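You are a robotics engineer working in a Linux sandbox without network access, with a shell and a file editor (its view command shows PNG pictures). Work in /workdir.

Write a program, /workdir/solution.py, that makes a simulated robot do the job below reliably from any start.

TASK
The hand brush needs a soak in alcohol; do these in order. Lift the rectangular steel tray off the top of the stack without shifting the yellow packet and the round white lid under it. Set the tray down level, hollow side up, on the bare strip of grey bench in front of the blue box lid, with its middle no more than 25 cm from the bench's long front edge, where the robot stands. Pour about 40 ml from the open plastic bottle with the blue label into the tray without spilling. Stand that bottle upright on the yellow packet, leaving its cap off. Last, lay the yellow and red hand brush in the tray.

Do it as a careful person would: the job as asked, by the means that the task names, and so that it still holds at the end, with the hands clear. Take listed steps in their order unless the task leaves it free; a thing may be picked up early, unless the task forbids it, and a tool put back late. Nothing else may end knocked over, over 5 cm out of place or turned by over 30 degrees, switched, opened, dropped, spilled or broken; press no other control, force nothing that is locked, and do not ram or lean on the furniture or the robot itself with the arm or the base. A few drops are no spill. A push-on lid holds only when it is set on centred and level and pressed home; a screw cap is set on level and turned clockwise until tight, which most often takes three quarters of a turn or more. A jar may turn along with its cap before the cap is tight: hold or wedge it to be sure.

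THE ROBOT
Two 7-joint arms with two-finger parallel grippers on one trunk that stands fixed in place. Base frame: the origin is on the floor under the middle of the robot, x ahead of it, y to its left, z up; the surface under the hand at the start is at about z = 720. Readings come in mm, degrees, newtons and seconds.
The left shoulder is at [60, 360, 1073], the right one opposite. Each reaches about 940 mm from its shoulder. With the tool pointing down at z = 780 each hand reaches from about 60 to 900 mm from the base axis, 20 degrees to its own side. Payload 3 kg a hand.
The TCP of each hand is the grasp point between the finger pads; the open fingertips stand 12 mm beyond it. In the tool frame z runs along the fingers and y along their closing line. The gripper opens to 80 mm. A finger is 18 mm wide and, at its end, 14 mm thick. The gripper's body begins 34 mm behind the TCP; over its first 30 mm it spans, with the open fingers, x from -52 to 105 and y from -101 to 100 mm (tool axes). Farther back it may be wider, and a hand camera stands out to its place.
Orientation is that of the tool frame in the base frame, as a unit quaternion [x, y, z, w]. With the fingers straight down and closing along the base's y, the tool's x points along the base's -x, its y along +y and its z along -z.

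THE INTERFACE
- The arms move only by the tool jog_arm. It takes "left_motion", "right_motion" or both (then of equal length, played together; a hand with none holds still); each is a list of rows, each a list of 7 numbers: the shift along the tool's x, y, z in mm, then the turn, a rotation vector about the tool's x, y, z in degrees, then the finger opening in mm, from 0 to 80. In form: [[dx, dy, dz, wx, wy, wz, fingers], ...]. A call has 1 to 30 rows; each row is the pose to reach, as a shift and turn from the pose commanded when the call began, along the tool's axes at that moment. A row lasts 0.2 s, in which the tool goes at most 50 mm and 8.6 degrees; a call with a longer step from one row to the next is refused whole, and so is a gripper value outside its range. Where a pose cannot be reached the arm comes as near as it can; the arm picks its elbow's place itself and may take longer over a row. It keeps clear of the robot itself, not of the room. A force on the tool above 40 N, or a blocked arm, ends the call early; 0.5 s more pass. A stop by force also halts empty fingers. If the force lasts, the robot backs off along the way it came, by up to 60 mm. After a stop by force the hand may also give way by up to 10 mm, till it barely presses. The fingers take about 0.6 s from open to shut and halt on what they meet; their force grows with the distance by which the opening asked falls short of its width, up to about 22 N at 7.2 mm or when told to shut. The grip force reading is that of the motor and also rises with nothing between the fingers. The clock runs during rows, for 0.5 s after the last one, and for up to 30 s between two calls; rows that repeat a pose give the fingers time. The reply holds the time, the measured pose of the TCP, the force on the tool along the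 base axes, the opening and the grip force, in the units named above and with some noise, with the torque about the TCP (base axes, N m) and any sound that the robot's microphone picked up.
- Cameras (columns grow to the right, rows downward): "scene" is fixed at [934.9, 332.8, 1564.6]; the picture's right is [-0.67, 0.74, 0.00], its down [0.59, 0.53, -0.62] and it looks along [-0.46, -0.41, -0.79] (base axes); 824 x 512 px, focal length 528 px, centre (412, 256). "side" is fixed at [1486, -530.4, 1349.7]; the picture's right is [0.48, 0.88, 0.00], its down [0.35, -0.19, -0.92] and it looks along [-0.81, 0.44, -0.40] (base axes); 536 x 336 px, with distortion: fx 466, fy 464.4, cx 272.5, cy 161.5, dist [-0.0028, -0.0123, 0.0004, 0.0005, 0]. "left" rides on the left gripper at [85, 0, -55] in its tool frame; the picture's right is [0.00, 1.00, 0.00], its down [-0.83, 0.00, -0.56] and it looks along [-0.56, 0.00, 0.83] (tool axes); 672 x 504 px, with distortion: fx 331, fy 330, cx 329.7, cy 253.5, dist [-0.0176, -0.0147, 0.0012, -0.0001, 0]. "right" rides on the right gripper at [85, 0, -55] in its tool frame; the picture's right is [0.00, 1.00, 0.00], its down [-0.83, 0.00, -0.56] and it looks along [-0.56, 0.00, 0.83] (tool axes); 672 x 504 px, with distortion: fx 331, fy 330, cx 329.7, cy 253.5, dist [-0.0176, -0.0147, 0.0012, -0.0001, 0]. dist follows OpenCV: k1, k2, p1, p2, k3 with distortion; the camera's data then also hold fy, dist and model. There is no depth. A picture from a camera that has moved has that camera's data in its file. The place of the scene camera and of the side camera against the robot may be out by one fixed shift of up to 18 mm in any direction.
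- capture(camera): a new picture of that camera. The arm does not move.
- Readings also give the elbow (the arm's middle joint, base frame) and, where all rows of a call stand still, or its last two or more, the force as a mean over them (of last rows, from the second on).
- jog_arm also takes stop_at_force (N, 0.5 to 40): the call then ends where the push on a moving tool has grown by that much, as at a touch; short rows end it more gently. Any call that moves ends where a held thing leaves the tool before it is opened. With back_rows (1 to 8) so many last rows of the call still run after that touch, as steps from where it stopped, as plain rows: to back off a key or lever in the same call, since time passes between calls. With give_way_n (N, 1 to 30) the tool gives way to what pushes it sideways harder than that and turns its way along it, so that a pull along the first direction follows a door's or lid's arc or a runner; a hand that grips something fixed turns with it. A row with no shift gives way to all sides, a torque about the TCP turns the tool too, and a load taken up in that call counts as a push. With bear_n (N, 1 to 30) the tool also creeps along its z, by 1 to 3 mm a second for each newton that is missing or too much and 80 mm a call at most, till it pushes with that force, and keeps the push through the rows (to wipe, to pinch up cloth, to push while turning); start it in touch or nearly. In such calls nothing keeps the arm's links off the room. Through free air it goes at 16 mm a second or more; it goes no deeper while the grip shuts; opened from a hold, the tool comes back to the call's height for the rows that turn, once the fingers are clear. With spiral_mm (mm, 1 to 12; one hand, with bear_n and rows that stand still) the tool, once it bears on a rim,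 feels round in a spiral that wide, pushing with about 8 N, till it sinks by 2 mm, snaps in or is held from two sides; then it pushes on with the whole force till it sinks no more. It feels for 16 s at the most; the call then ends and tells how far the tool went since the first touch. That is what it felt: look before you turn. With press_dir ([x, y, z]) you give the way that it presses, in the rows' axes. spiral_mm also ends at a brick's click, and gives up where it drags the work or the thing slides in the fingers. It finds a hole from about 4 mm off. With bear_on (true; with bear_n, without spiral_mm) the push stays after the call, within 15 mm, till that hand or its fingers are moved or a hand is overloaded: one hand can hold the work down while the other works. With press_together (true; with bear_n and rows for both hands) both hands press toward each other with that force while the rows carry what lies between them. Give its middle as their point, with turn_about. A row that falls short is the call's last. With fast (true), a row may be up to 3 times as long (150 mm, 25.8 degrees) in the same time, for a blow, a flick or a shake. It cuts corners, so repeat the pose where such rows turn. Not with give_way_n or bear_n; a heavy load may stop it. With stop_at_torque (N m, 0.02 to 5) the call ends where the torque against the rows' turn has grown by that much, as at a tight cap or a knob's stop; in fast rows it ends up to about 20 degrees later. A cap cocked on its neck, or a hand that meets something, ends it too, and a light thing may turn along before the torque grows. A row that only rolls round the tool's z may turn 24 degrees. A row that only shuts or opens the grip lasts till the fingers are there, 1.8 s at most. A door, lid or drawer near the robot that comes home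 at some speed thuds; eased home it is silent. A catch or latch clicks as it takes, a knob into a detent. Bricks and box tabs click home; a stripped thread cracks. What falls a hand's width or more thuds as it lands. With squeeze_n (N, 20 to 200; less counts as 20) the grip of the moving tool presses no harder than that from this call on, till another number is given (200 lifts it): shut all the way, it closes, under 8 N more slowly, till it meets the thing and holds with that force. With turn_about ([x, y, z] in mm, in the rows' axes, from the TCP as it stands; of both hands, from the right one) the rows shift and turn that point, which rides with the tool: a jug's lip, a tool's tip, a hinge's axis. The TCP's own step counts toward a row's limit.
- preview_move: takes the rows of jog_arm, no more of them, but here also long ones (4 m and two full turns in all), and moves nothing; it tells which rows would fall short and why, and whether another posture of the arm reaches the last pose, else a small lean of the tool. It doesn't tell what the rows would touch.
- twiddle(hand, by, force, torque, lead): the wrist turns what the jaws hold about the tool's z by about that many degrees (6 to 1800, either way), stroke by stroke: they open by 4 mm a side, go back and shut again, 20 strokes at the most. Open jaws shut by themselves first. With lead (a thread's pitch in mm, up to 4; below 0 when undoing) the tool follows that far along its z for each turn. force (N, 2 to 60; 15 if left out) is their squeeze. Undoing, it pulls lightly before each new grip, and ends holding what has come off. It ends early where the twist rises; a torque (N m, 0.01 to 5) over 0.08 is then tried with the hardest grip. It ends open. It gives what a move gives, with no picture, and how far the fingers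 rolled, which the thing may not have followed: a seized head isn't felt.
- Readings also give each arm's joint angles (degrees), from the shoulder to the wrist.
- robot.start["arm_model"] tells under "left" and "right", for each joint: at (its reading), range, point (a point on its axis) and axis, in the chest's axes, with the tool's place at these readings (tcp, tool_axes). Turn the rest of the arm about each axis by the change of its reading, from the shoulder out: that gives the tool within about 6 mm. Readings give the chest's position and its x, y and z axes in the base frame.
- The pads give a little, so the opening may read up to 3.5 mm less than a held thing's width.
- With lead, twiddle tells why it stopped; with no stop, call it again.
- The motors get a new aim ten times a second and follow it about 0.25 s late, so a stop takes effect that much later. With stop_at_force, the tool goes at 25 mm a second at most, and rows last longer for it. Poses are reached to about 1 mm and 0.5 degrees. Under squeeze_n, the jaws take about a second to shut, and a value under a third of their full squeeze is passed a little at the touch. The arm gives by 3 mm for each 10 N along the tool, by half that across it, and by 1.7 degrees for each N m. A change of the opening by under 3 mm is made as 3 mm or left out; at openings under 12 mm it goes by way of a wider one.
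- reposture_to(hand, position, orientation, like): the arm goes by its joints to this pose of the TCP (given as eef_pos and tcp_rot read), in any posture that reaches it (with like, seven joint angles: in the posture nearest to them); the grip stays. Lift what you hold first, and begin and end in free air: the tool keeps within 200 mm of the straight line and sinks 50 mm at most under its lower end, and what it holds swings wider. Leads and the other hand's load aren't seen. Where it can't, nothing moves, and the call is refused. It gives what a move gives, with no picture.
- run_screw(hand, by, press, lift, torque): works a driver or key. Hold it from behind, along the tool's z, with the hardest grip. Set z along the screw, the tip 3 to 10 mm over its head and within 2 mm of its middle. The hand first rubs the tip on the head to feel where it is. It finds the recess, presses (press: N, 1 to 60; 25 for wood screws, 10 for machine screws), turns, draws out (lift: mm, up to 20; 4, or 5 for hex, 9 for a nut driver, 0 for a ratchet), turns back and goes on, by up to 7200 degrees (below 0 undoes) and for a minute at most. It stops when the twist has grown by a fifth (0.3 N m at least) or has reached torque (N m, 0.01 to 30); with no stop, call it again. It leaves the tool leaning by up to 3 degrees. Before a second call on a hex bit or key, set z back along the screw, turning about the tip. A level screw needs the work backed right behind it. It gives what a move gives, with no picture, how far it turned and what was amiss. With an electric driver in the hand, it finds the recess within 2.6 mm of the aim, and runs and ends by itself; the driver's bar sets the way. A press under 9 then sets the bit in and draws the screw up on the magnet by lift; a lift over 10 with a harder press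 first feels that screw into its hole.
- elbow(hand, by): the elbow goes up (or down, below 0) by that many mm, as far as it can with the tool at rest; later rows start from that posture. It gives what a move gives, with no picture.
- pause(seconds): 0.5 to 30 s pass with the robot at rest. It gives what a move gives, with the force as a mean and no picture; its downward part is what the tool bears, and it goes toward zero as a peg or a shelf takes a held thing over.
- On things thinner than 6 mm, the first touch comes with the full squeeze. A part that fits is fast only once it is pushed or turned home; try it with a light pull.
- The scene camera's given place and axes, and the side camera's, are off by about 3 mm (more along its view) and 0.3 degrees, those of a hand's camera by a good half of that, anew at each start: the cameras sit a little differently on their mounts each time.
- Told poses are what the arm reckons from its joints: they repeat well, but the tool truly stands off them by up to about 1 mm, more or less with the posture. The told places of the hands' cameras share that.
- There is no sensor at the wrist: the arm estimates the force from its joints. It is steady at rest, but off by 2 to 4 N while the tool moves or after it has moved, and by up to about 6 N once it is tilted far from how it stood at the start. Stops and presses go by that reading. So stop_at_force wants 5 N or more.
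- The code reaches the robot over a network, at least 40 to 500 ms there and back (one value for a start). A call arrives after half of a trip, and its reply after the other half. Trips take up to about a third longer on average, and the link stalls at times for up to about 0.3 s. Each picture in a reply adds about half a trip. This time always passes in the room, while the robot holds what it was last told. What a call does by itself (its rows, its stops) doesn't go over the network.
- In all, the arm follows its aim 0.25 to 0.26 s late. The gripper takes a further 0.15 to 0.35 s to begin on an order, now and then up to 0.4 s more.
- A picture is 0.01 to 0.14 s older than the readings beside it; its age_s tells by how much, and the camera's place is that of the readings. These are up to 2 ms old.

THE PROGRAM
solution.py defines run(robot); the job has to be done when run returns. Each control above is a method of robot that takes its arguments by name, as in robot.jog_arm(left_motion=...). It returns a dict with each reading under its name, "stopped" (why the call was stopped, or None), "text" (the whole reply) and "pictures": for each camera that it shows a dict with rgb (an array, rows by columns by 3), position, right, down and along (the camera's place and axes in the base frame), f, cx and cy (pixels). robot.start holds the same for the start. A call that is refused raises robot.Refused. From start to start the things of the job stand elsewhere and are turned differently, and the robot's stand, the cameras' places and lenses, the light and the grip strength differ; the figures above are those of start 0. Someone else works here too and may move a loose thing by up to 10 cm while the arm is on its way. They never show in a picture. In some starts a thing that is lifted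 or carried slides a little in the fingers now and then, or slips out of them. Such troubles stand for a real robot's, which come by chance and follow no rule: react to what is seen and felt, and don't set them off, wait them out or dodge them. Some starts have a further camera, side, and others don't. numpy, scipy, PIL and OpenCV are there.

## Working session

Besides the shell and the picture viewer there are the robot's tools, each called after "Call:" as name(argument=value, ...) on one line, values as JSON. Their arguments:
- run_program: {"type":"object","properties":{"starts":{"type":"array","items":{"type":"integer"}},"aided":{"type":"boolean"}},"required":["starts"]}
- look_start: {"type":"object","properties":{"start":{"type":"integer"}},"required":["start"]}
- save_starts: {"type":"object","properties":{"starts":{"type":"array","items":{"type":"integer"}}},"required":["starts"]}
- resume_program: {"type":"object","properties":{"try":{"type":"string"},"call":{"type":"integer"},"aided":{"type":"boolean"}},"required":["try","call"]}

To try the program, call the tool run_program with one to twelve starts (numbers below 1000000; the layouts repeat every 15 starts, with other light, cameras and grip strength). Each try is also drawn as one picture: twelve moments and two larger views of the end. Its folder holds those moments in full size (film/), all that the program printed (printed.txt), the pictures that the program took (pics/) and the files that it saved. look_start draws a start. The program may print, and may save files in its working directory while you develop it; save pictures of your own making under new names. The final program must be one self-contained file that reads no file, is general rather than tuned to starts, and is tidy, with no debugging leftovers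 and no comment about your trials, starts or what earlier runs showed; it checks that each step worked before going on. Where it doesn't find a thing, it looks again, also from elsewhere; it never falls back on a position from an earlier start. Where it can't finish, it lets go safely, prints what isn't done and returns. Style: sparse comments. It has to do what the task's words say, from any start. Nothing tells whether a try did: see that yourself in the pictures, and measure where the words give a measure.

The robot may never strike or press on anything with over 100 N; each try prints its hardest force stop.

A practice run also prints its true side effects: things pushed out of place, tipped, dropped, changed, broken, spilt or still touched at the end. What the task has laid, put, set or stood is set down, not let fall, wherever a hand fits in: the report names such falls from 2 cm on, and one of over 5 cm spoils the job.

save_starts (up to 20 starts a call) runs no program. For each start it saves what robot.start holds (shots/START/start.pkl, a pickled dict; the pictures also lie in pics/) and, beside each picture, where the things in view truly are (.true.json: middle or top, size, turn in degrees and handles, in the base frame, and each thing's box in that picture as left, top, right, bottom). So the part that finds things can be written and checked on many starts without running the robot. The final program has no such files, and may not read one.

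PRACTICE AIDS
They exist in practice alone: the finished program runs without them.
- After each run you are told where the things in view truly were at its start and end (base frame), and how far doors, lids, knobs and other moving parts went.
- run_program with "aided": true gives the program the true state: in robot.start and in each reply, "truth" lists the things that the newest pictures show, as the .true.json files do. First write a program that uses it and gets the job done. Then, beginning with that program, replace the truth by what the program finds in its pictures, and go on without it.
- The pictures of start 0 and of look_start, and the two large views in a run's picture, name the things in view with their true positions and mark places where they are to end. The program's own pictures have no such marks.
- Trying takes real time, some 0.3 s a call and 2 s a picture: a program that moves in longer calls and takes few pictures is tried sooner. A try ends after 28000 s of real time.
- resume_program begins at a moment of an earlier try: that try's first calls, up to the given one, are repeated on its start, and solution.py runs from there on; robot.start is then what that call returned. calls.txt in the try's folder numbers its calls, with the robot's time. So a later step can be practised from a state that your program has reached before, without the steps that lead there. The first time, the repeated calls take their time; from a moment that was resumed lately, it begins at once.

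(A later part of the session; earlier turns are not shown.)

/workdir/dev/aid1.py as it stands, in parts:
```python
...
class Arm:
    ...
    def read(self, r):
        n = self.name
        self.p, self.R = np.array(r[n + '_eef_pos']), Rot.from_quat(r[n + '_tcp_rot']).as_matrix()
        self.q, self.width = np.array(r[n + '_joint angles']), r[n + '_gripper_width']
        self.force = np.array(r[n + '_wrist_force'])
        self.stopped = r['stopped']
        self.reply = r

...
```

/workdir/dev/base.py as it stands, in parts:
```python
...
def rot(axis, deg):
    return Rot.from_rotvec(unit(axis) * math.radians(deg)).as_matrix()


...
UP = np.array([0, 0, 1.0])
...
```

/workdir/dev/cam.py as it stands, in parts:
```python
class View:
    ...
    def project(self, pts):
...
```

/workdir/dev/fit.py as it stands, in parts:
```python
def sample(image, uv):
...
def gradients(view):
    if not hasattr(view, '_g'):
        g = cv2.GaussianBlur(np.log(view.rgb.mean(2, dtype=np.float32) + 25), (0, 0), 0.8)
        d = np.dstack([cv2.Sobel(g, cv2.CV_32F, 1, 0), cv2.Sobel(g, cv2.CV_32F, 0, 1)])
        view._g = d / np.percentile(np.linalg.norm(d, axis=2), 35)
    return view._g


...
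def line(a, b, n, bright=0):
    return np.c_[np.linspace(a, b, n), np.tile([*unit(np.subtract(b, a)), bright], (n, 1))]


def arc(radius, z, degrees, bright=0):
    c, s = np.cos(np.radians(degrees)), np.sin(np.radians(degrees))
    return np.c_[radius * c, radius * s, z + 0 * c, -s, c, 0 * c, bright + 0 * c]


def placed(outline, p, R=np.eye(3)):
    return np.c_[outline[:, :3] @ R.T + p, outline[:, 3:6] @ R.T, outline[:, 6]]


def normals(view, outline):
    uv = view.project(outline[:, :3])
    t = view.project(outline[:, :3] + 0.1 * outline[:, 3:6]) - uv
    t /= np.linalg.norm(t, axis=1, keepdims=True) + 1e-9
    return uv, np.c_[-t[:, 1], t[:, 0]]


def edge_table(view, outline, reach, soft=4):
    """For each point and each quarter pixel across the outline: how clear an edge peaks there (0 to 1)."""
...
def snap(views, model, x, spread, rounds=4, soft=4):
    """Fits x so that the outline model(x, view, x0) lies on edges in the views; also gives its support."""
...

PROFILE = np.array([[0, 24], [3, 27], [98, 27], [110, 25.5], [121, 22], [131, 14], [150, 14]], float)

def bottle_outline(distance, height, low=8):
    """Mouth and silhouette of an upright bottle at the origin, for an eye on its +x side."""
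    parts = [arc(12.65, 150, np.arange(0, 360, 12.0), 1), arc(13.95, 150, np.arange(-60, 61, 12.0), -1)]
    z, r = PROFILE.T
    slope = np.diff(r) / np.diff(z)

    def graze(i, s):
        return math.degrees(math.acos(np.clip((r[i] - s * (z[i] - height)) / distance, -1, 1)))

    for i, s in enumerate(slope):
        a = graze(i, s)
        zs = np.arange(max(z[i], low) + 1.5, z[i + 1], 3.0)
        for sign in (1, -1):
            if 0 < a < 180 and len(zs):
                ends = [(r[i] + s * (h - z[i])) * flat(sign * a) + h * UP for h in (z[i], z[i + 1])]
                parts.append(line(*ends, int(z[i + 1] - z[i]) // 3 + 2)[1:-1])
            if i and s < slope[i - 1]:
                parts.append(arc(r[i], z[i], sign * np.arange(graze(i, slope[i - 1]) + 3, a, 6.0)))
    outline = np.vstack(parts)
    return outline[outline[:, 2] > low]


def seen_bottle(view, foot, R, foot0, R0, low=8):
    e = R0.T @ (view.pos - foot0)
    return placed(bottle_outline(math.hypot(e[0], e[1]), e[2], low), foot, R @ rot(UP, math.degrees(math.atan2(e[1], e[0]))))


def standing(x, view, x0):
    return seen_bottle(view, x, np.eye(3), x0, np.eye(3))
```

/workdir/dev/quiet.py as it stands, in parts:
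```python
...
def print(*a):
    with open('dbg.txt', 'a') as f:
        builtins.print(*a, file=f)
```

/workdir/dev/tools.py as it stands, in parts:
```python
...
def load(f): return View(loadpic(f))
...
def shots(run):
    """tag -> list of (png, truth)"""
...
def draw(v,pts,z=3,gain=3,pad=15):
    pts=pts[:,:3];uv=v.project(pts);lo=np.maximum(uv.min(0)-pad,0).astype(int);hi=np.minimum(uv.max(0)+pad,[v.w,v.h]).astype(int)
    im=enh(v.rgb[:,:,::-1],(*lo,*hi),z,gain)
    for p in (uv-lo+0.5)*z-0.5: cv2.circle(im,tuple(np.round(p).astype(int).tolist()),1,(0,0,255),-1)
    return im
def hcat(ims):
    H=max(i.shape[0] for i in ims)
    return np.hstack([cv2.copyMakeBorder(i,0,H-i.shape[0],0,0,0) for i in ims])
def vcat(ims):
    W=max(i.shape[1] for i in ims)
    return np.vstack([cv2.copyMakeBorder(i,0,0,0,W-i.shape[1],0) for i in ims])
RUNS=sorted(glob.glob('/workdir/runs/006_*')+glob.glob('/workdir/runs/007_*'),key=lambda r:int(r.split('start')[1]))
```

View /workdir/v/a.png

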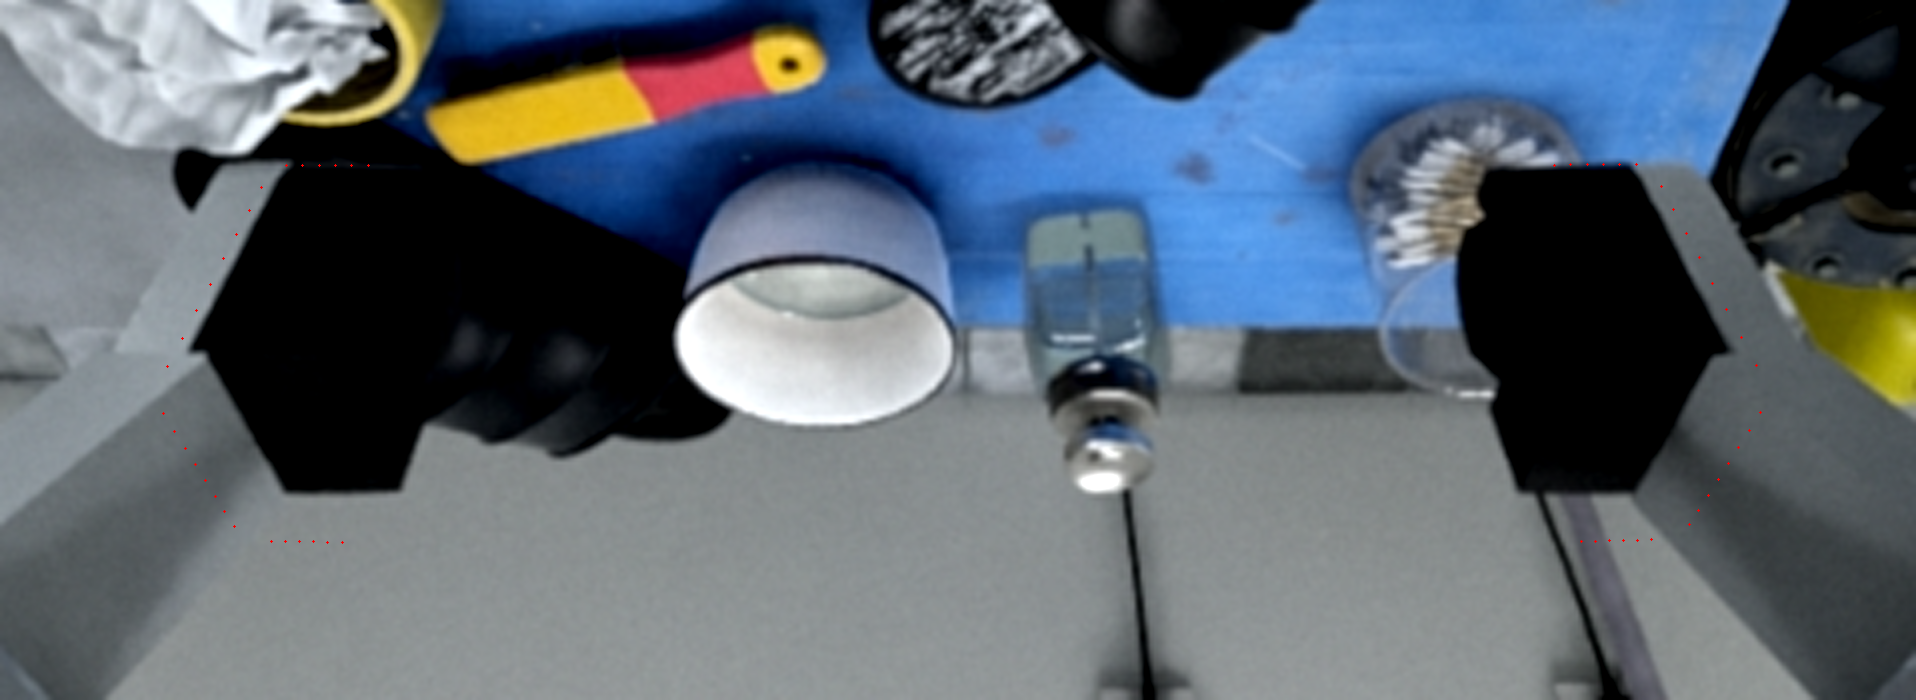

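```bash
cd /workdir; head -c 900 runs/007_start3/calls.txt; cat runs/007_start3/pics/003_left.json; cat > /tmp/m.py <<'E'
exec(open('/workdir/dev/tools.py').read())
def pads(g):
    tip,rear,yo,yo2,yr,yr2=g;hw=9
    parts=[]
    for s in (1,-1):
        parts+=[line([hw,s*43,tip],[hw,s*47,tip],6,-s),line([hw,s*yo,7],[hw,s*yo2,-4],8,-s),line([-hw,s*46,rear],[-hw,s*42,rear],6,-s),line([hw-2,s*yr,-6],[-hw+2,s*yr2,-6],8,-s)]
    return np.vstack(parts)
c,s_=0.827,0.562
M=np.array([[0,1,0],[-c,0,-s_],[-s_,0,c]]);M/=np.linalg.norm(M,axis=1)[:,None]
def toolof(v):
    R=v.axes.T@M;return v.pos-R@[85,0,-54.5],R
sets=[]
for r in RUNS:
    s=shots(r)
    sets.append([load(s[t][-1][0]) for t in ('R1','R2')]);sets.append([load(s[t][0][0]) for t in ('L1','L2')])
g=np.array([8.7,-6,48,48,47,47.])
for it in range(2):
    offs=[];gs=[]
    for vs in sets:
        def mod(x,v,x0,g=g):
            p,R=toolof(v);return placed(pads(g),p-R@x,R)
        x,sc=snap(vs,mod,[0,0,0],[2.5]*3,soft=10);offs.append([*x,sc])
        gg,sc=snap(vs,lambda y,v,y0:mod(x,v,None,y),g,[1]*6,soft=10);gs.append(gg)
    offs=np.array(offs);print('mean',offs.mean(0),'sd',offs.std(0),'min sc',offs[:,3].min());g=np.median(gs,0);print(np.round(g,2).tolist(),np.std(gs,0))
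fits=pickle.load(open('/tmp/fits.pkl','rb'))
for i,r in enumerate(RUNS):
    s=shots(r);foot=np.array(s['B0'][-1][1]['bottle']['centre'])-[0,0,75]
    p,R=toolof(load(s['B1'][-1][0]))
    print(r[-8:],'ring err in tool',R.T@(fits[r]-foot),'-off',-offs[2*i,:3],round(offs[2*i,3],2),'sum',R.T@(fits[r]-foot)+offs[2*i,:3])
E
python3 /tmp/m.py
```

```text
1 2.5 s reposture_to
2 3.7 s reposture_to
3 3.8 s capture
4 3.9 s capture
5 4.1 s capture
6 7.6 s jog_arm
7 7.7 s capture
8 9.5 s jog_arm
9 9.6 s capture
10 10.9 s jog_arm
11 11.0 s capture
12 12.6 s jog_arm
13 13.8 s jog_arm
14 13.9 s capture
15 15.6 s jog_arm
16 17.3 s jog_arm
17 17.4 s capture
18 19.1 s jog_arm
19 19.2 s capture
20 22.5 s jog_arm
21 24.1 s jog_arm
22 24.2 s capture
23 27.4 s jog_arm
24 29.1 s jog_arm
25 30.7 s jog_arm
26 32.8 s jog_arm
27 32.9 s capture
28 35.4 s jog_arm
29 37.2 s jog_arm
30 37.3 s capture
31 38.6 s jog_arm
32 38.7 s capture
33 40.0 s jog_arm
34 40.1 s capture
35 41.4 s jog_arm
36 41.5 s capture
37 43.6 s jog_arm
38 43.7 s capture
39 45.4 s jog_arm
40 45.5 s capture
41 46.8 s jog_arm
42 46.9 s capture
43 48.6 s jog_arm
44 54.7 s jog_arm
45 54.8 s capture
46 56.7 s jog_arm
47 56.8 s capture
48 58.1 s jog_arm
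49 58.2 s capture
50 60.1 s jog_arm
51 63.9 {"position": [327.0, 58.8, 1110.7], "right": [0.0004, 1.0, 0.0036], "down": [0.9244, -0.0018, 0.3815], "along": [0.3815, 0.0031, -0.9244], "f": 331.0, "cx": 329.7, "cy": 253.5, "fy": 330.0, "dist": [-0.0176, -0.0147, 0.0012, -0.0001, 0], "model": "radial", "age_s": 0.1}mean [-1.5 -0.1  0.3  0.6] sd [1.2 1.2 2.  0. ] min sc 0.5110762916210463
[8.66, -5.38, 47.99, 48.02, 47.0, 47.0] [0.6 0.2 0.  0.  0.  0.1]
mean [-1.6 -0.   0.4  0.7] sd [1.3 1.2 2.  0.1] min sc 0.6297754060969851
[8.66, -5.4, 47.99, 48.03, 46.99, 46.99] [0.1 0.1 0.  0.  0.  0. ]
7_start0 ring err in tool [ 0.   0.8 -0.4] -off [ 2.3  1.1 -2.5] 0.81 sum [-2.3 -0.4  2.1]
6_start1 ring err in tool [-1.9  0.4  0.5] -off [-0.1  0.1  1.3] 0.8 sum [-1.8  0.3 -0.8]
7_start3 ring err in tool [ 0.1 -3.2 -1.3] -off [ 1.1 -1.8 -1.3] 0.78 sum [-1.  -1.4 -0. ]
7_start4 ring err in tool [-0.3  0.6 -1.4] -off [ 1.4  1.1 -0.5] 0.77 sum [-1.7 -0.5 -0.9]
7_start5 ring err in tool [-1.5 -0.9  2.5] -off [-0.5 -0.8  1.4] 0.79 sum [-0.9 -0.1  1.1]
7_start6 ring err in tool [-1.3  0.8 -1.8] -off [ 0.2  0.3 -0.1] 0.78 sum [-1.5  0.5 -1.6]
7_start7 ring err in tool [-0.1  0.9  0.2] -off [2.2 0.6 0.5] 0.7 sum [-2.3  0.3 -0.3]
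7_start8 ring err in tool [ 1.3  2.5 -5.4] -off [ 2.9  1.  -5.4] 0.77 sum [-1.6  1.5  0. ]
7_start9 ring err in tool [ 0.3 -1.9  3.2] -off [ 1.4 -1.4 -1. ] 0.75 sum [-1.1 -0.4  4.1]
_start10 ring err in tool [-0.8  1.4  3.9] -off [0.1 0.4 2.9] 0.72 sum [-0.9  1.1  1. ]
_start11 ring err in tool [-2.3  1.7  2.5] -off [-0.1  1.4  2.9] 0.74 sum [-2.2  0.3 -0.4]
_start12 ring err in tool [-1.3  0.3 -2.1] -off [ 4.4  0.4 -0.3] 0.75 sum [-5.7 -0.1 -1.7]
_start13 ring err in tool [ 0.2 -0.2 -0.9] -off [ 2.3  0.3 -1.1] 0.65 sum [-2.1 -0.5  0.2]
```

```bash
cd /workdir; cat >> /tmp/m.py <<'E'
print('----')
m=offs[:,:3].mean(0)
gs=[]
for vs,o in zip(sets,offs):
    x=o[:3]-m
    gg,sc=snap(vs,lambda y,v,y0:mod(x,v,None,y),g+[1.2,1,0,0,0,0],[1.5]*6,soft=10);gs.append([*gg,sc])
print(np.round(np.median(gs,0),2).tolist(),np.std(gs,0))
E
python3 /tmp/m.py | tail -1
cat > /tmp/m2.py <<'E'
exec(open('/workdir/dev/tools.py').read())
acc={};fits={}
for r in RUNS:
    s=shots(r);vs=[load(s[t][-1][0]) for t in ('B0','B1','B2','B3','B4')]
    foot=np.array(s['B0'][-1][1]['bottle']['centre'])-[0,0,75]
    x,sc=snap(vs[:4],standing,foot,[3,3,2])
    x2,sc=snap(vs,lambda x,v,x0:placed(bottle_outline(100,200)[:41],x,rot(UP,math.degrees(math.atan2(*(v.pos-x0)[1::-1])))),x,[1,1,1])
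    print(r[-8:],x-foot,x2-foot,round(sc,2));fits[r]=x2
    for t,v in enumerate(vs):
        e=v.pos-x2;D=math.hypot(*e[:2]);a0=math.degrees(math.atan2(e[1],e[0]))
        zs=np.arange(2,150,1.);rr=np.interp(zs,*PROFILE.T);sl=np.gradient(rr,zs)
        a=np.degrees(np.arccos(np.clip((rr-sl*(zs-e[2]))/D,-1,1)))
        for sg in (1,-1):
            A=np.radians(a0+sg*a);d=np.c_[np.cos(A),np.sin(A),0*A]
            dr=np.arange(-4,4.01,0.1)
            P=x2+d[:,None]*(rr[:,None]+dr)[...,None]+zs[:,None,None]*UP
            T=d*sl[:,None]+UP
            o=np.c_[P[:,40],T,0*zs];uv,n=normals(v,o)
            G=(sample(gradients(v),v.project(P))*n[:,None]).sum(-1)*sg
            acc.setdefault(t,[]).append(np.tanh(G/8))
pickle.dump(fits,open('/tmp/fits.pkl','wb'))
ims=[]
for t in range(5):
    for im in (np.mean(np.abs(acc[t]),0)*300,128+200*np.mean(acc[t],0)):
        im=cv2.resize(np.clip(im[::-1],0,255).astype(np.uint8),None,fx=2,fy=6,interpolation=0);im=cv2.cvtColor(im,cv2.COLOR_GRAY2BGR);im[::4,81]=(0,0,255);im[:,0]=(255,0,0)
        for z in range(10,150,10): im[(149-z)*6+3,:8]=(0,255,0)
        ims.append(im)
cv2.imwrite('/workdir/v/a.png',hcat(ims))
E
python3 /tmp/m2.py
```

```text
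[9.63, -4.88, 49.04, 49.07, 47.34, 47.35, 0.69] [0.1 0.1 0.  0.  0.  0.  0.1]
7_start0 [ 1.2 -1.4  1. ] [ 1.2 -0.6  0.7] 0.55
6_start1 [ 0.3  0.1 -2.3] [ 0.5  0.  -2.2] 0.54
7_start3 [-3.   0.1  0.1] [-3.3 -0.7  0.5] 0.44
7_start4 [ 0.3 -0.9 -0.3] [ 0.6 -1.4 -0.2] 0.46
7_start5 [-1.2  2.8 -2.5] [-0.7  2.  -2.1] 0.54
7_start6 [ 1.5 -2.7 -0.5] [ 0.8 -1.9 -1.1] 0.43
7_start7 [ 0.9 -0.7  0.1] [ 0.9 -0.3 -0. ] 0.42
7_start8 [ 1.5 -3.2  1.9] [ 2.7 -4.7  2.4] 0.51
7_start9 [-2.3  2.  -0.1] [-1.8  1.8 -0.2] 0.39
_start10 [ 2.2  4.2 -2.5] [ 2.   3.3 -2.1] 0.54
_start11 [ 0.4  2.7 -3.1] [ 1.3  2.1 -2.7] 0.5
_start12 [0.9 2.  2.4] [0.8 1.8 2.5] 0.49
_start13 [-0.3 -1.1  0.4] [-0.  -0.8  0.3] 0.44
```

View /workdir/v/a.png

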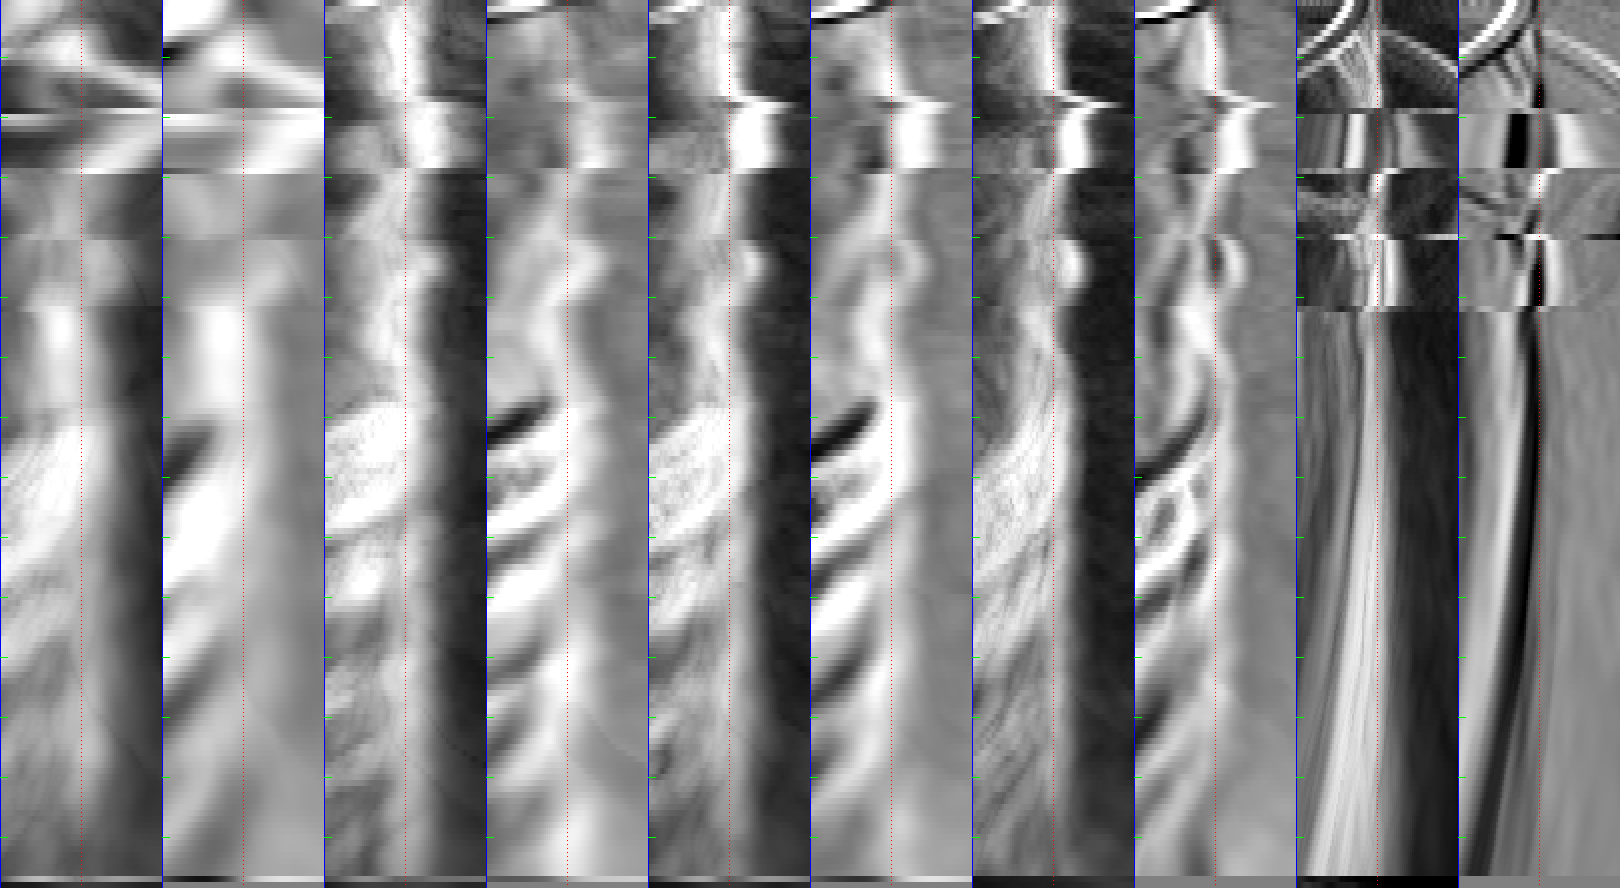

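```bash
cd /workdir; cat > /tmp/m2.py <<'E'
exec(open('/workdir/dev/tools.py').read())
fits=pickle.load(open('/tmp/fits.pkl','rb'))
data=[(load(shots(r)[t][-1][0]),fits[r]) for r in RUNS for t in ('B2','B3','B4')]
w=np.exp(-0.5*(np.arange(-12,13)/4/0.7)**2)
def score(g):
    global PROFILE
    PROFILE=np.array([[0,24],[3,g[0]],[g[1],g[0]],[g[2],g[3]],[g[4],g[5]],[150,g[5]]])
    return np.mean([(edge_table(v,standing(x,v,x)[41:],3)*w).max(1).mean() for v,x in data])
g=np.array([27,105,121.5,22,132.5,14.]);best=score(g);print(best)
for it in range(5):
    for i in range(6):
        for d in (.6,-.6,.3,-.3,.12,-.12):
            h=g.copy();h[i]+=d*(1 if i in(0,3,5) else 2);s=score(h)
            if s>best: best,g=s,h
print(np.round(g,2).tolist(),best)
score(g)
ims=[]
for v,x in data[6:9]+data[21:24]: 
    im=draw(v,standing(x,v,x),2,2.5);ims.append(cv2.resize(im,None,fx=680/im.shape[0],fy=680/im.shape[0]))
cv2.imwrite('/workdir/v/a.png',hcat(ims[1:3]+ims[4:]))
E
python3 /tmp/m2.py
```

```text
0.26904720073985455
[26.88, 104.76, 122.1, 22.0, 132.26, 14.0] 0.28773440917582094
```

View /workdir/v/a.png

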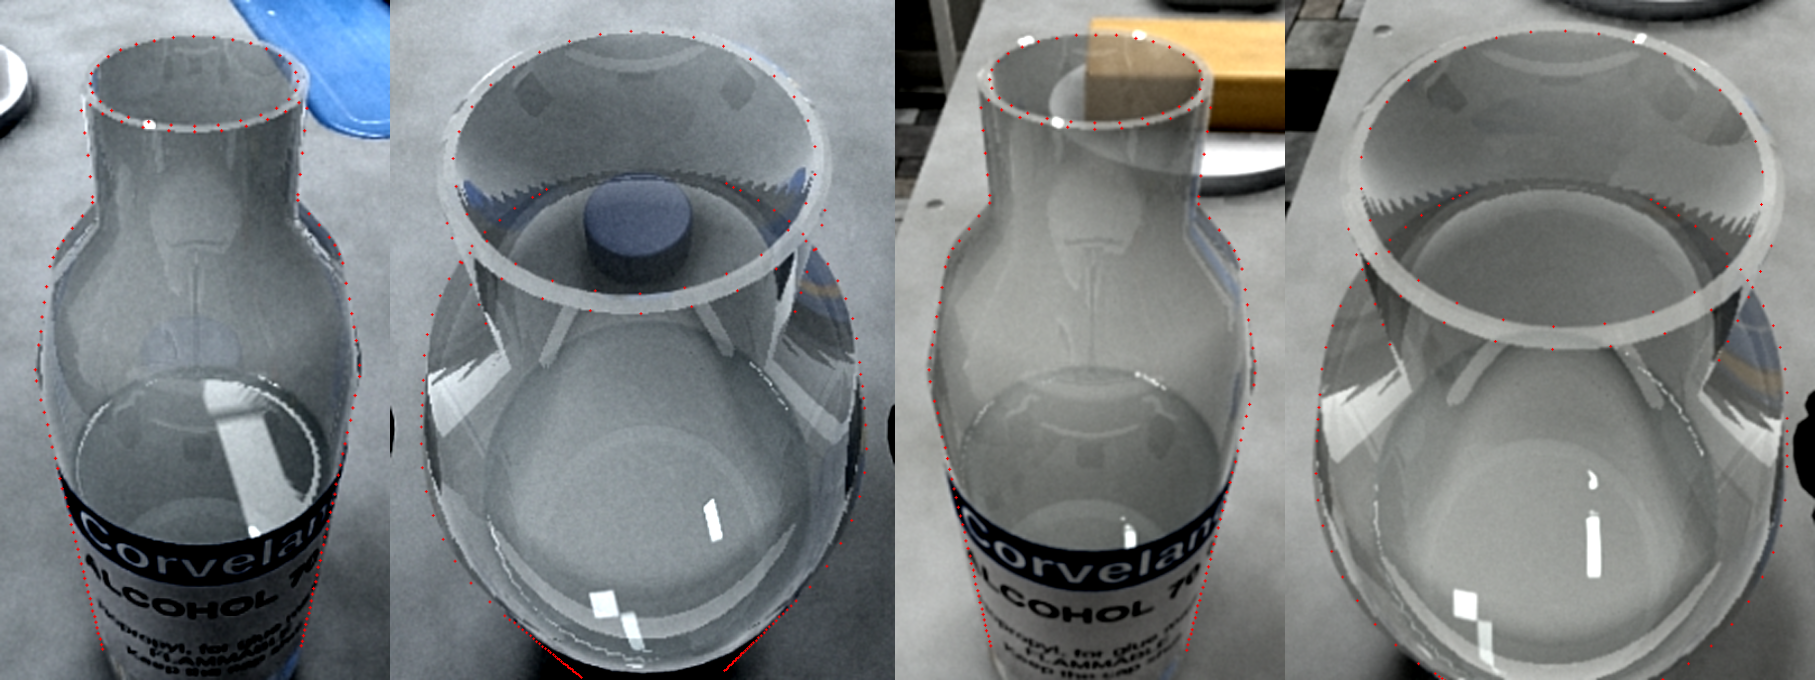

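```bash
cd /workdir; python3 - <<'E'
s=open('dev/fit.py').read()
s=s.replace("[[0, 24], [3, 27], [98, 27], [110, 25.5], [121, 22], [131, 14], [150, 14]]","[[0, 24], [3, 26.9], [105, 26.9], [122, 22], [132.3, 14], [150, 14]]")
s=s.replace("""    parts = [arc(12.65, 150, np.arange(0, 360, 12.0), 1), arc(13.95, 150, np.arange(-60, 61, 12.0), -1)]
""","""    ring = np.arange(-66, 294, 12.0)
    parts = [arc(12.65, 150, ring, 1), arc(13.95, 150, ring[:12], -1), arc(13.95, 150, ring[12:])]
""")
open('dev/fit.py','w').write(s)
E
cat >> dev/tools.py <<'E'
MOUNT=np.array([[0,1,0],[-.827,0,-.562],[-.562,0,.827]]);MOUNT/=np.linalg.norm(MOUNT,axis=1)[:,None]
def toolof(v):
    R=Rot.from_matrix(v.axes.T@MOUNT).as_matrix();return v.pos-R@[85,0,-54.5],R
E
cat > /tmp/m2.py <<'E'
exec(open('/workdir/dev/tools.py').read())
import time
fits=pickle.load(open('/tmp/fits.pkl','rb'))
for r in RUNS:
    s=shots(r);v=load(s['B5'][-1][0]);p,R=toolof(v)
    mouth=R.T@(fits[r]+150*UP-p);B=R.T   # bottle axes in tool
    x=np.zeros(5);out=[]
    def pose(x,p,R):
        Rb=R@Rot.from_rotvec([0,x[3],x[4]],degrees=True).as_matrix()@B
        return p+R@(mouth+x[:3])-150*Rb[:,2],Rb
    for t in ['B5','B6','B7']+[k for k in s if k[0]=='P']+['B8']:
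        f,T=s[t][-1];v=load(f);p,R=toolof(v)
        mod=lambda x,v,x0:seen_bottle(v,*pose(x,p,R),*pose(x0,p,R),low=75)
        t0=time.time()
        x,sc=snap([v],mod,x,[3,1,3,4,1],rounds=5)
        foot,Rb=pose(x,p,R)
        out.append((t,*x,sc,math.degrees(math.acos(Rb[2,2]))-T['bottle']['tilt']))
    print(r[-8:],round(time.time()-t0,2))
    print('  pitch',' '.join(f'{o[4]:5.1f}' for o in out))
    print('  tilt-T',' '.join(f'{o[7]:5.1f}' for o in out))
    print('  dx   ',' '.join(f'{o[1]:5.1f}' for o in out),' sc',round(min(o[6] for o in out),2),round(np.mean([o[6] for o in out]),2))
E
python3 /tmp/m2.py
```

```text
7_start0 0.09
  pitch  -0.1  -0.1  -0.2  -0.1  -0.1  -0.1  -0.1  -0.1   0.0   0.0  -0.1  -0.0  -0.0   0.1   0.0
  tilt-T   0.2   0.3   0.2   0.1   0.1   0.2  -0.1  -0.1  -0.0  -0.1  -0.1   0.1   0.1   0.0   0.4
  dx      0.4   0.3   0.3   0.3   0.3   0.3   0.3   0.3   0.2   0.2   0.3   0.2   0.2   0.3   0.3  sc 0.39 0.5
6_start1 0.09
  pitch   0.2   0.2   0.3   0.1   0.1   0.1   0.1   0.2   0.2   0.2   0.4  -0.1   0.0   0.2   0.2   0.2   0.3
  tilt-T   0.2   0.2   0.5  -0.2  -0.2  -0.1   0.0  -0.0  -0.0  -0.2  -0.3   0.2   0.1  -0.0  -0.3  -0.4   0.3
  dx     -0.0  -0.0  -0.0  -0.1  -0.1  -0.1  -0.1  -0.1  -0.1  -0.1  -0.1  -0.1  -0.1  -0.1  -0.1  -0.1  -0.0  sc 0.39 0.46
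7_start3 0.09
  pitch   0.2   0.2   0.3   0.3   0.3   0.3   0.4   0.4   0.4   0.4   0.4   0.4   0.4   0.4   0.4
  tilt-T   0.3   0.4   0.5  -0.2  -0.2  -0.3  -0.5  -0.4  -0.5  -0.4  -0.3  -0.6  -0.4  -0.4  -0.3
  dx     -0.4  -0.4  -0.4  -0.4  -0.5  -0.5  -0.5  -0.4  -0.4  -0.5  -0.5  -0.5  -0.4  -0.5  -0.4  sc 0.41 0.47
7_start4 0.1
  pitch   0.3   0.2   0.3   0.2   0.3   0.3   0.3   0.3   0.4   0.5   0.3   0.2   0.5   0.5   0.5
  tilt-T  -0.2  -0.3  -0.5  -0.3  -0.1  -0.5  -0.2  -0.3  -0.3  -0.5  -0.2  -0.2  -0.6  -0.6   0.1
  dx      0.3   0.2   0.2   0.2   0.2   0.2   0.2   0.2   0.2   0.2   0.2   0.2   0.2   0.2   0.2  sc 0.39 0.44
7_start5 0.09
  pitch   0.2   0.2   0.2   0.1   0.2  -0.2   0.1   0.2   0.2   0.2   0.2   0.2   0.2   0.2   0.2
  tilt-T   0.2   0.2   0.1   0.1  -0.1   0.3  -0.4  -0.1  -0.2  -0.2  -0.3  -0.3  -0.2  -0.1   0.2
  dx      0.1   0.0  -0.0  -0.0  -0.0  -0.0   0.0   0.0  -0.0  -0.1  -0.0  -0.0  -0.0  -0.0   0.0  sc 0.36 0.46
7_start6 0.11
  pitch   0.0  -0.0   0.1  -0.5  -0.4  -0.5  -0.5  -0.4  -0.5  -0.4  -0.5  -0.1   0.7   0.2   0.1
  tilt-T   0.1   0.1   0.4   0.8  -0.0   0.0   0.1   0.0   0.9   0.5   0.7   0.6  -0.4   0.0   0.4
  dx     -0.2  -0.2  -0.2  -0.1  -0.2  -0.2  -0.2  -0.2  -0.2  -0.1  -0.2  -0.2  -0.1  -0.2  -0.2  sc 0.37 0.43
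7_start7 0.1
  pitch  -0.2  -0.1  -0.0  -0.1  -0.1  -0.2  -0.1  -0.1  -0.3  -0.0  -0.3  -0.4  -0.3  -0.2   0.0
  tilt-T   0.4   0.3   0.5  -0.3   0.5   0.6   0.3   0.4   0.7   0.5   0.7   0.8   0.6   0.5  -0.3
  dx      0.5   0.5   0.5   0.4   0.4   0.4   0.4   0.4   0.5   0.5   0.4   0.5   0.5   0.4   0.5  sc 0.35 0.39
7_start8 0.1
  pitch   0.2   0.0   0.1   0.0   0.1   0.1   0.1   0.2   0.2   0.1   0.2   0.2   0.1   0.1   0.3
  tilt-T   0.2   0.1  -0.5  -0.3   0.2  -0.5   0.2  -0.5   0.3   0.5  -0.4  -0.5  -0.3  -0.4  -0.2
  dx      0.4   0.4   0.3   0.3   0.3   0.3   0.3   0.3   0.3   0.3   0.3   0.2   0.3   0.2   0.3  sc 0.33 0.4
7_start9 0.1
  pitch   0.3   0.3  -1.9  -1.9  -1.9  -1.8  -1.9  -1.9  -1.9  -2.4  -1.4  -1.8  -1.9  -1.8   3.0
  tilt-T   0.3   0.4  -0.8  -0.1  -0.4  -0.3  -0.6  -0.4  -0.6   0.5  -0.4  -0.1  -0.0  -0.0   0.8
  dx     -0.3  -0.3  -2.3  -2.3  -2.3  -2.3  -2.3  -2.3  -2.3  -2.2  -2.3  -2.3  -2.3  -2.3  -5.0  sc 0.38 0.45
_start10 0.1
  pitch   0.1   0.1   0.2   0.1   0.1   0.1   0.1   0.2   0.3   0.3   0.3   0.3   0.2   0.2   0.3
  tilt-T   0.2   0.2   0.2  -0.3  -0.2  -0.1  -0.1  -0.2  -0.4  -0.4  -0.6  -0.5  -0.5  -0.5   0.3
  dx     -0.1  -0.1  -0.1  -0.1  -0.2  -0.2  -0.2  -0.2  -0.1  -0.2  -0.2  -0.2  -0.2  -0.2  -0.1  sc 0.37 0.44
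_start11 0.09
  pitch  -0.0  -0.0  -1.6  -1.6  -1.6  -1.6  -0.5  -1.0  -1.0  -1.0  -1.1  -1.2  -1.1  -1.1  -1.5
  tilt-T   0.1   0.1  -0.3  -0.2   0.5   0.4  -0.6  -1.0  -1.0  -0.1  -0.2   0.2  -0.2  -0.2   0.4
  dx      0.1   0.1  -7.3  -7.3  -7.2  -7.2  -7.4  -7.3  -7.2  -7.2  -7.3  -7.2  -7.2  -7.2  -7.3  sc 0.34 0.4
_start12 0.09
  pitch   0.2   0.2   0.2   0.1   0.1   0.2   0.2   0.1   0.2   0.2   0.2   0.1   0.1   0.1   0.3
  tilt-T   0.2   0.2   0.5   0.5  -0.5  -0.4  -0.3  -0.2  -0.3  -0.4  -0.4  -0.2  -0.4  -0.4   0.3
  dx      0.0   0.0   0.0  -0.0  -0.0  -0.0  -0.0  -0.0  -0.0  -0.0  -0.0  -0.0  -0.0  -0.0   0.0  sc 0.38 0.44
_start13 0.1
  pitch  -0.1  -0.1   0.0   3.8   3.8   3.7   3.4   3.3   3.7   3.8   3.8   3.8   3.8   4.0   6.5
  tilt-T   0.3   0.3   0.2  -0.0   0.0   0.2   0.6   0.5   0.2   0.2   0.3   0.1   0.2  -0.0   0.4
  dx      0.5   0.5   0.5  -0.7  -0.7  -0.7  -0.7  -0.7  -0.7  -0.7  -0.7  -0.7  -0.7  -0.7  -2.4  sc 0.29 0.38
```

```bash
cd /workdir; cat > /tmp/prep.py <<'E'
exec(open('/workdir/dev/tools.py').read())
out={}
fits=pickle.load(open('/tmp/fits.pkl','rb'))
for r in RUNS:
    s=shots(r);D={}
    for tags in (('B0','B1','B2','B3'),('C1','C2','C3')):
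        vs=[load(s[t][-1][0]) for t in tags]
        foot=np.array(s[tags[0]][-1][1]['bottle']['centre'])-[0,0,75]
        x,sc=snap(vs,standing,foot,[3,3,2])
        for t,v in zip(tags,vs): D[t]=(s[t][-1][0],x,np.eye(3),sc)
    v=load(s['B5'][-1][0]);p,R=toolof(v)
    mouth=R.T@(fits[r]+150*UP-p);B=R.T
    x=np.zeros(5)
    def pose(x,p,R):
        Rb=R@Rot.from_rotvec([0,x[3],x[4]],degrees=True).as_matrix()@B
        return p+R@(mouth+x[:3])-150*Rb[:,2],Rb
    for t in ['B5','B7','P76','P84','P','B8']:
        f,T=s[t][-1];v=load(f);p,R=toolof(v)
        x,sc=snap([v],lambda x,v,x0:seen_bottle(v,*pose(x,p,R),*pose(x0,p,R),low=75),x,[3,1,3,4,1],rounds=5)
        D[t]=(f,*pose(x,p,R),sc)
    for t,ref in (('I0','B7'),('I1','B7'),('J0','B8'),('J1','B8')):
        if t not in s: continue
        f=s[t][-1][0];v=load(f);_,foot,Rb,_=D[ref]
        y,sc=snap([v],lambda x,v,x0:seen_bottle(v,x,Rb,x0,Rb),foot,[2.5]*3)
        D[t]=(f,y,Rb,sc)
    out[r]=D
    print(r[-8:],[(t,np.round(D[t][1]-D[ref][1],1).tolist(),round(float(D[t][3]),2)) for t,ref in (('I0','B7'),('I1','B7'),('J0','B8'),('J1','B8')) if t in D])
pickle.dump(out,open('/tmp/poses.pkl','wb'))
E
python3 /tmp/prep.py
cat > /tmp/m2.py <<'E'
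exec(open('/workdir/dev/tools.py').read())
P=pickle.load(open('/tmp/poses.pkl','rb'))
rows=[]
for r in RUNS[int(sys.argv[1]):int(sys.argv[2])]:
    ims=[]
    for t in ('B0','B1','B2','B3','B5','B7','I0','I1','B8','J0','J1','C3','C2','C1'):
        if t not in P[r]: continue
        f,foot,Rb,_=P[r][t];v=load(f)
        e=v.pos-foot;a0=math.degrees(math.atan2(e[1],e[0]))+180
        A=np.radians(a0+np.linspace(-75,75,130));h=np.arange(110,10,-0.5)
        d=np.c_[np.cos(A),np.sin(A),0*A]*25.7
        pts=foot+d[None]+h[:,None,None]*(Rb[:,2]/Rb[2,2])
        g=sample(v.rgb.mean(2,dtype=np.float32),v.project(pts))
        im=np.clip((g-np.median(g))*5+128,0,255).astype(np.uint8);im=cv2.cvtColor(im,cv2.COLOR_GRAY2BGR);im[:,:2]=(255,0,0)
        for z in range(20,110,10): im[int((110-z)*2),:8]=(0,0,255) if z==50 else (0,255,0)
        cv2.putText(im,t,(8,12),0,.45,(0,0,255),1);ims.append(im)
    row=hcat(ims);cv2.putText(row,r[-2:],(60,12),0,.45,(0,255,255),1);rows.append(row)
cv2.imwrite('/workdir/v/a.png',vcat(rows))
E
python3 /tmp/m2.py 0 7
```

```text
7_start0 [('I0', [-3.7, -1.0, -3.4], 0.46), ('I1', [-4.0, 0.1, -4.6], 0.36), ('J0', [-3.7, -0.6, -2.3], 0.46), ('J1', [-3.5, 0.4, -4.8], 0.34)]
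6_start1 [('I0', [0.2, -0.2, 2.3], 0.42), ('I1', [-0.7, 3.0, 0.8], 0.27), ('J0', [-0.0, -0.2, 1.7], 0.44), ('J1', [-0.4, 2.3, 1.1], 0.3)]
7_start3 [('I0', [3.2, 0.5, 0.1], 0.43), ('I1', [4.6, -6.1, -0.0], 0.35), ('J0', [2.5, 0.0, 0.7], 0.45), ('J1', [3.4, -4.2, 0.1], 0.34)]
7_start4 [('I0', [0.3, 0.5, 0.5], 0.44), ('I1', [0.2, 1.7, 0.9], 0.37), ('J0', [0.5, 0.3, 0.0], 0.44), ('J1', [0.2, 1.5, 0.9], 0.34)]
7_start5 [('I0', [-0.1, -1.0, 1.7], 0.43), ('I1', [-0.4, 0.1, 0.1], 0.33), ('J0', [0.1, -0.1, 1.7], 0.41), ('J1', [-0.4, 0.6, -0.1], 0.35)]
7_start6 [('I0', [-0.5, -2.3, -2.6], 0.44), ('I1', [-1.2, -0.5, -2.3], 0.29), ('J0', [-0.7, -2.2, -2.9], 0.43), ('J1', [-1.7, -0.0, -2.8], 0.31)]
7_start7 [('I0', [-2.1, -1.4, -0.7], 0.43), ('I1', [-0.8, -8.8, -0.6], 0.31), ('J0', [-2.8, -1.2, -0.4], 0.41), ('J1', [-3.4, 0.6, -0.3], 0.26)]
7_start8 [('I0', [-4.7, 7.3, -2.3], 0.35), ('I1', [-2.3, -1.8, -4.8], 0.31), ('J0', [-4.8, 5.8, -3.5], 0.36), ('J1', [-3.1, -1.0, -4.7], 0.3)]
7_start9 [('I0', [1.3, 0.5, -4.5], 0.37), ('I1', [0.8, 5.4, -3.7], 0.28), ('J0', [2.0, -1.7, -4.8], 0.38), ('J1', [3.2, -3.0, -3.6], 0.36)]
_start10 [('I0', [-0.6, -0.5, 6.0], 0.44), ('I1', [-1.3, 3.4, 4.8], 0.32), ('J0', [-0.6, -0.4, 5.6], 0.46), ('J1', [0.7, -6.3, 4.5], 0.37)]
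_start11 [('I0', [1.3, 0.1, 1.2], 0.41), ('I1', [2.0, -0.5, 0.6], 0.35), ('J0', [1.9, 0.1, 2.1], 0.4), ('J1', [3.0, -1.4, 1.3], 0.37)]
_start12 [('I0', [-2.1, 0.7, -1.5], 0.37), ('I1', [-2.5, 1.5, -2.5], 0.31), ('J0', [-2.5, 0.8, -1.4], 0.36), ('J1', [-2.6, 1.0, -2.9], 0.34)]
_start13 [('I0', [-2.3, -1.3, -2.2], 0.45), ('I1', [-3.0, 2.1, -1.5], 0.26), ('J0', [-2.5, -0.1, -2.0], 0.48), ('J1', [-3.0, 0.8, -3.3], 0.27)]
```

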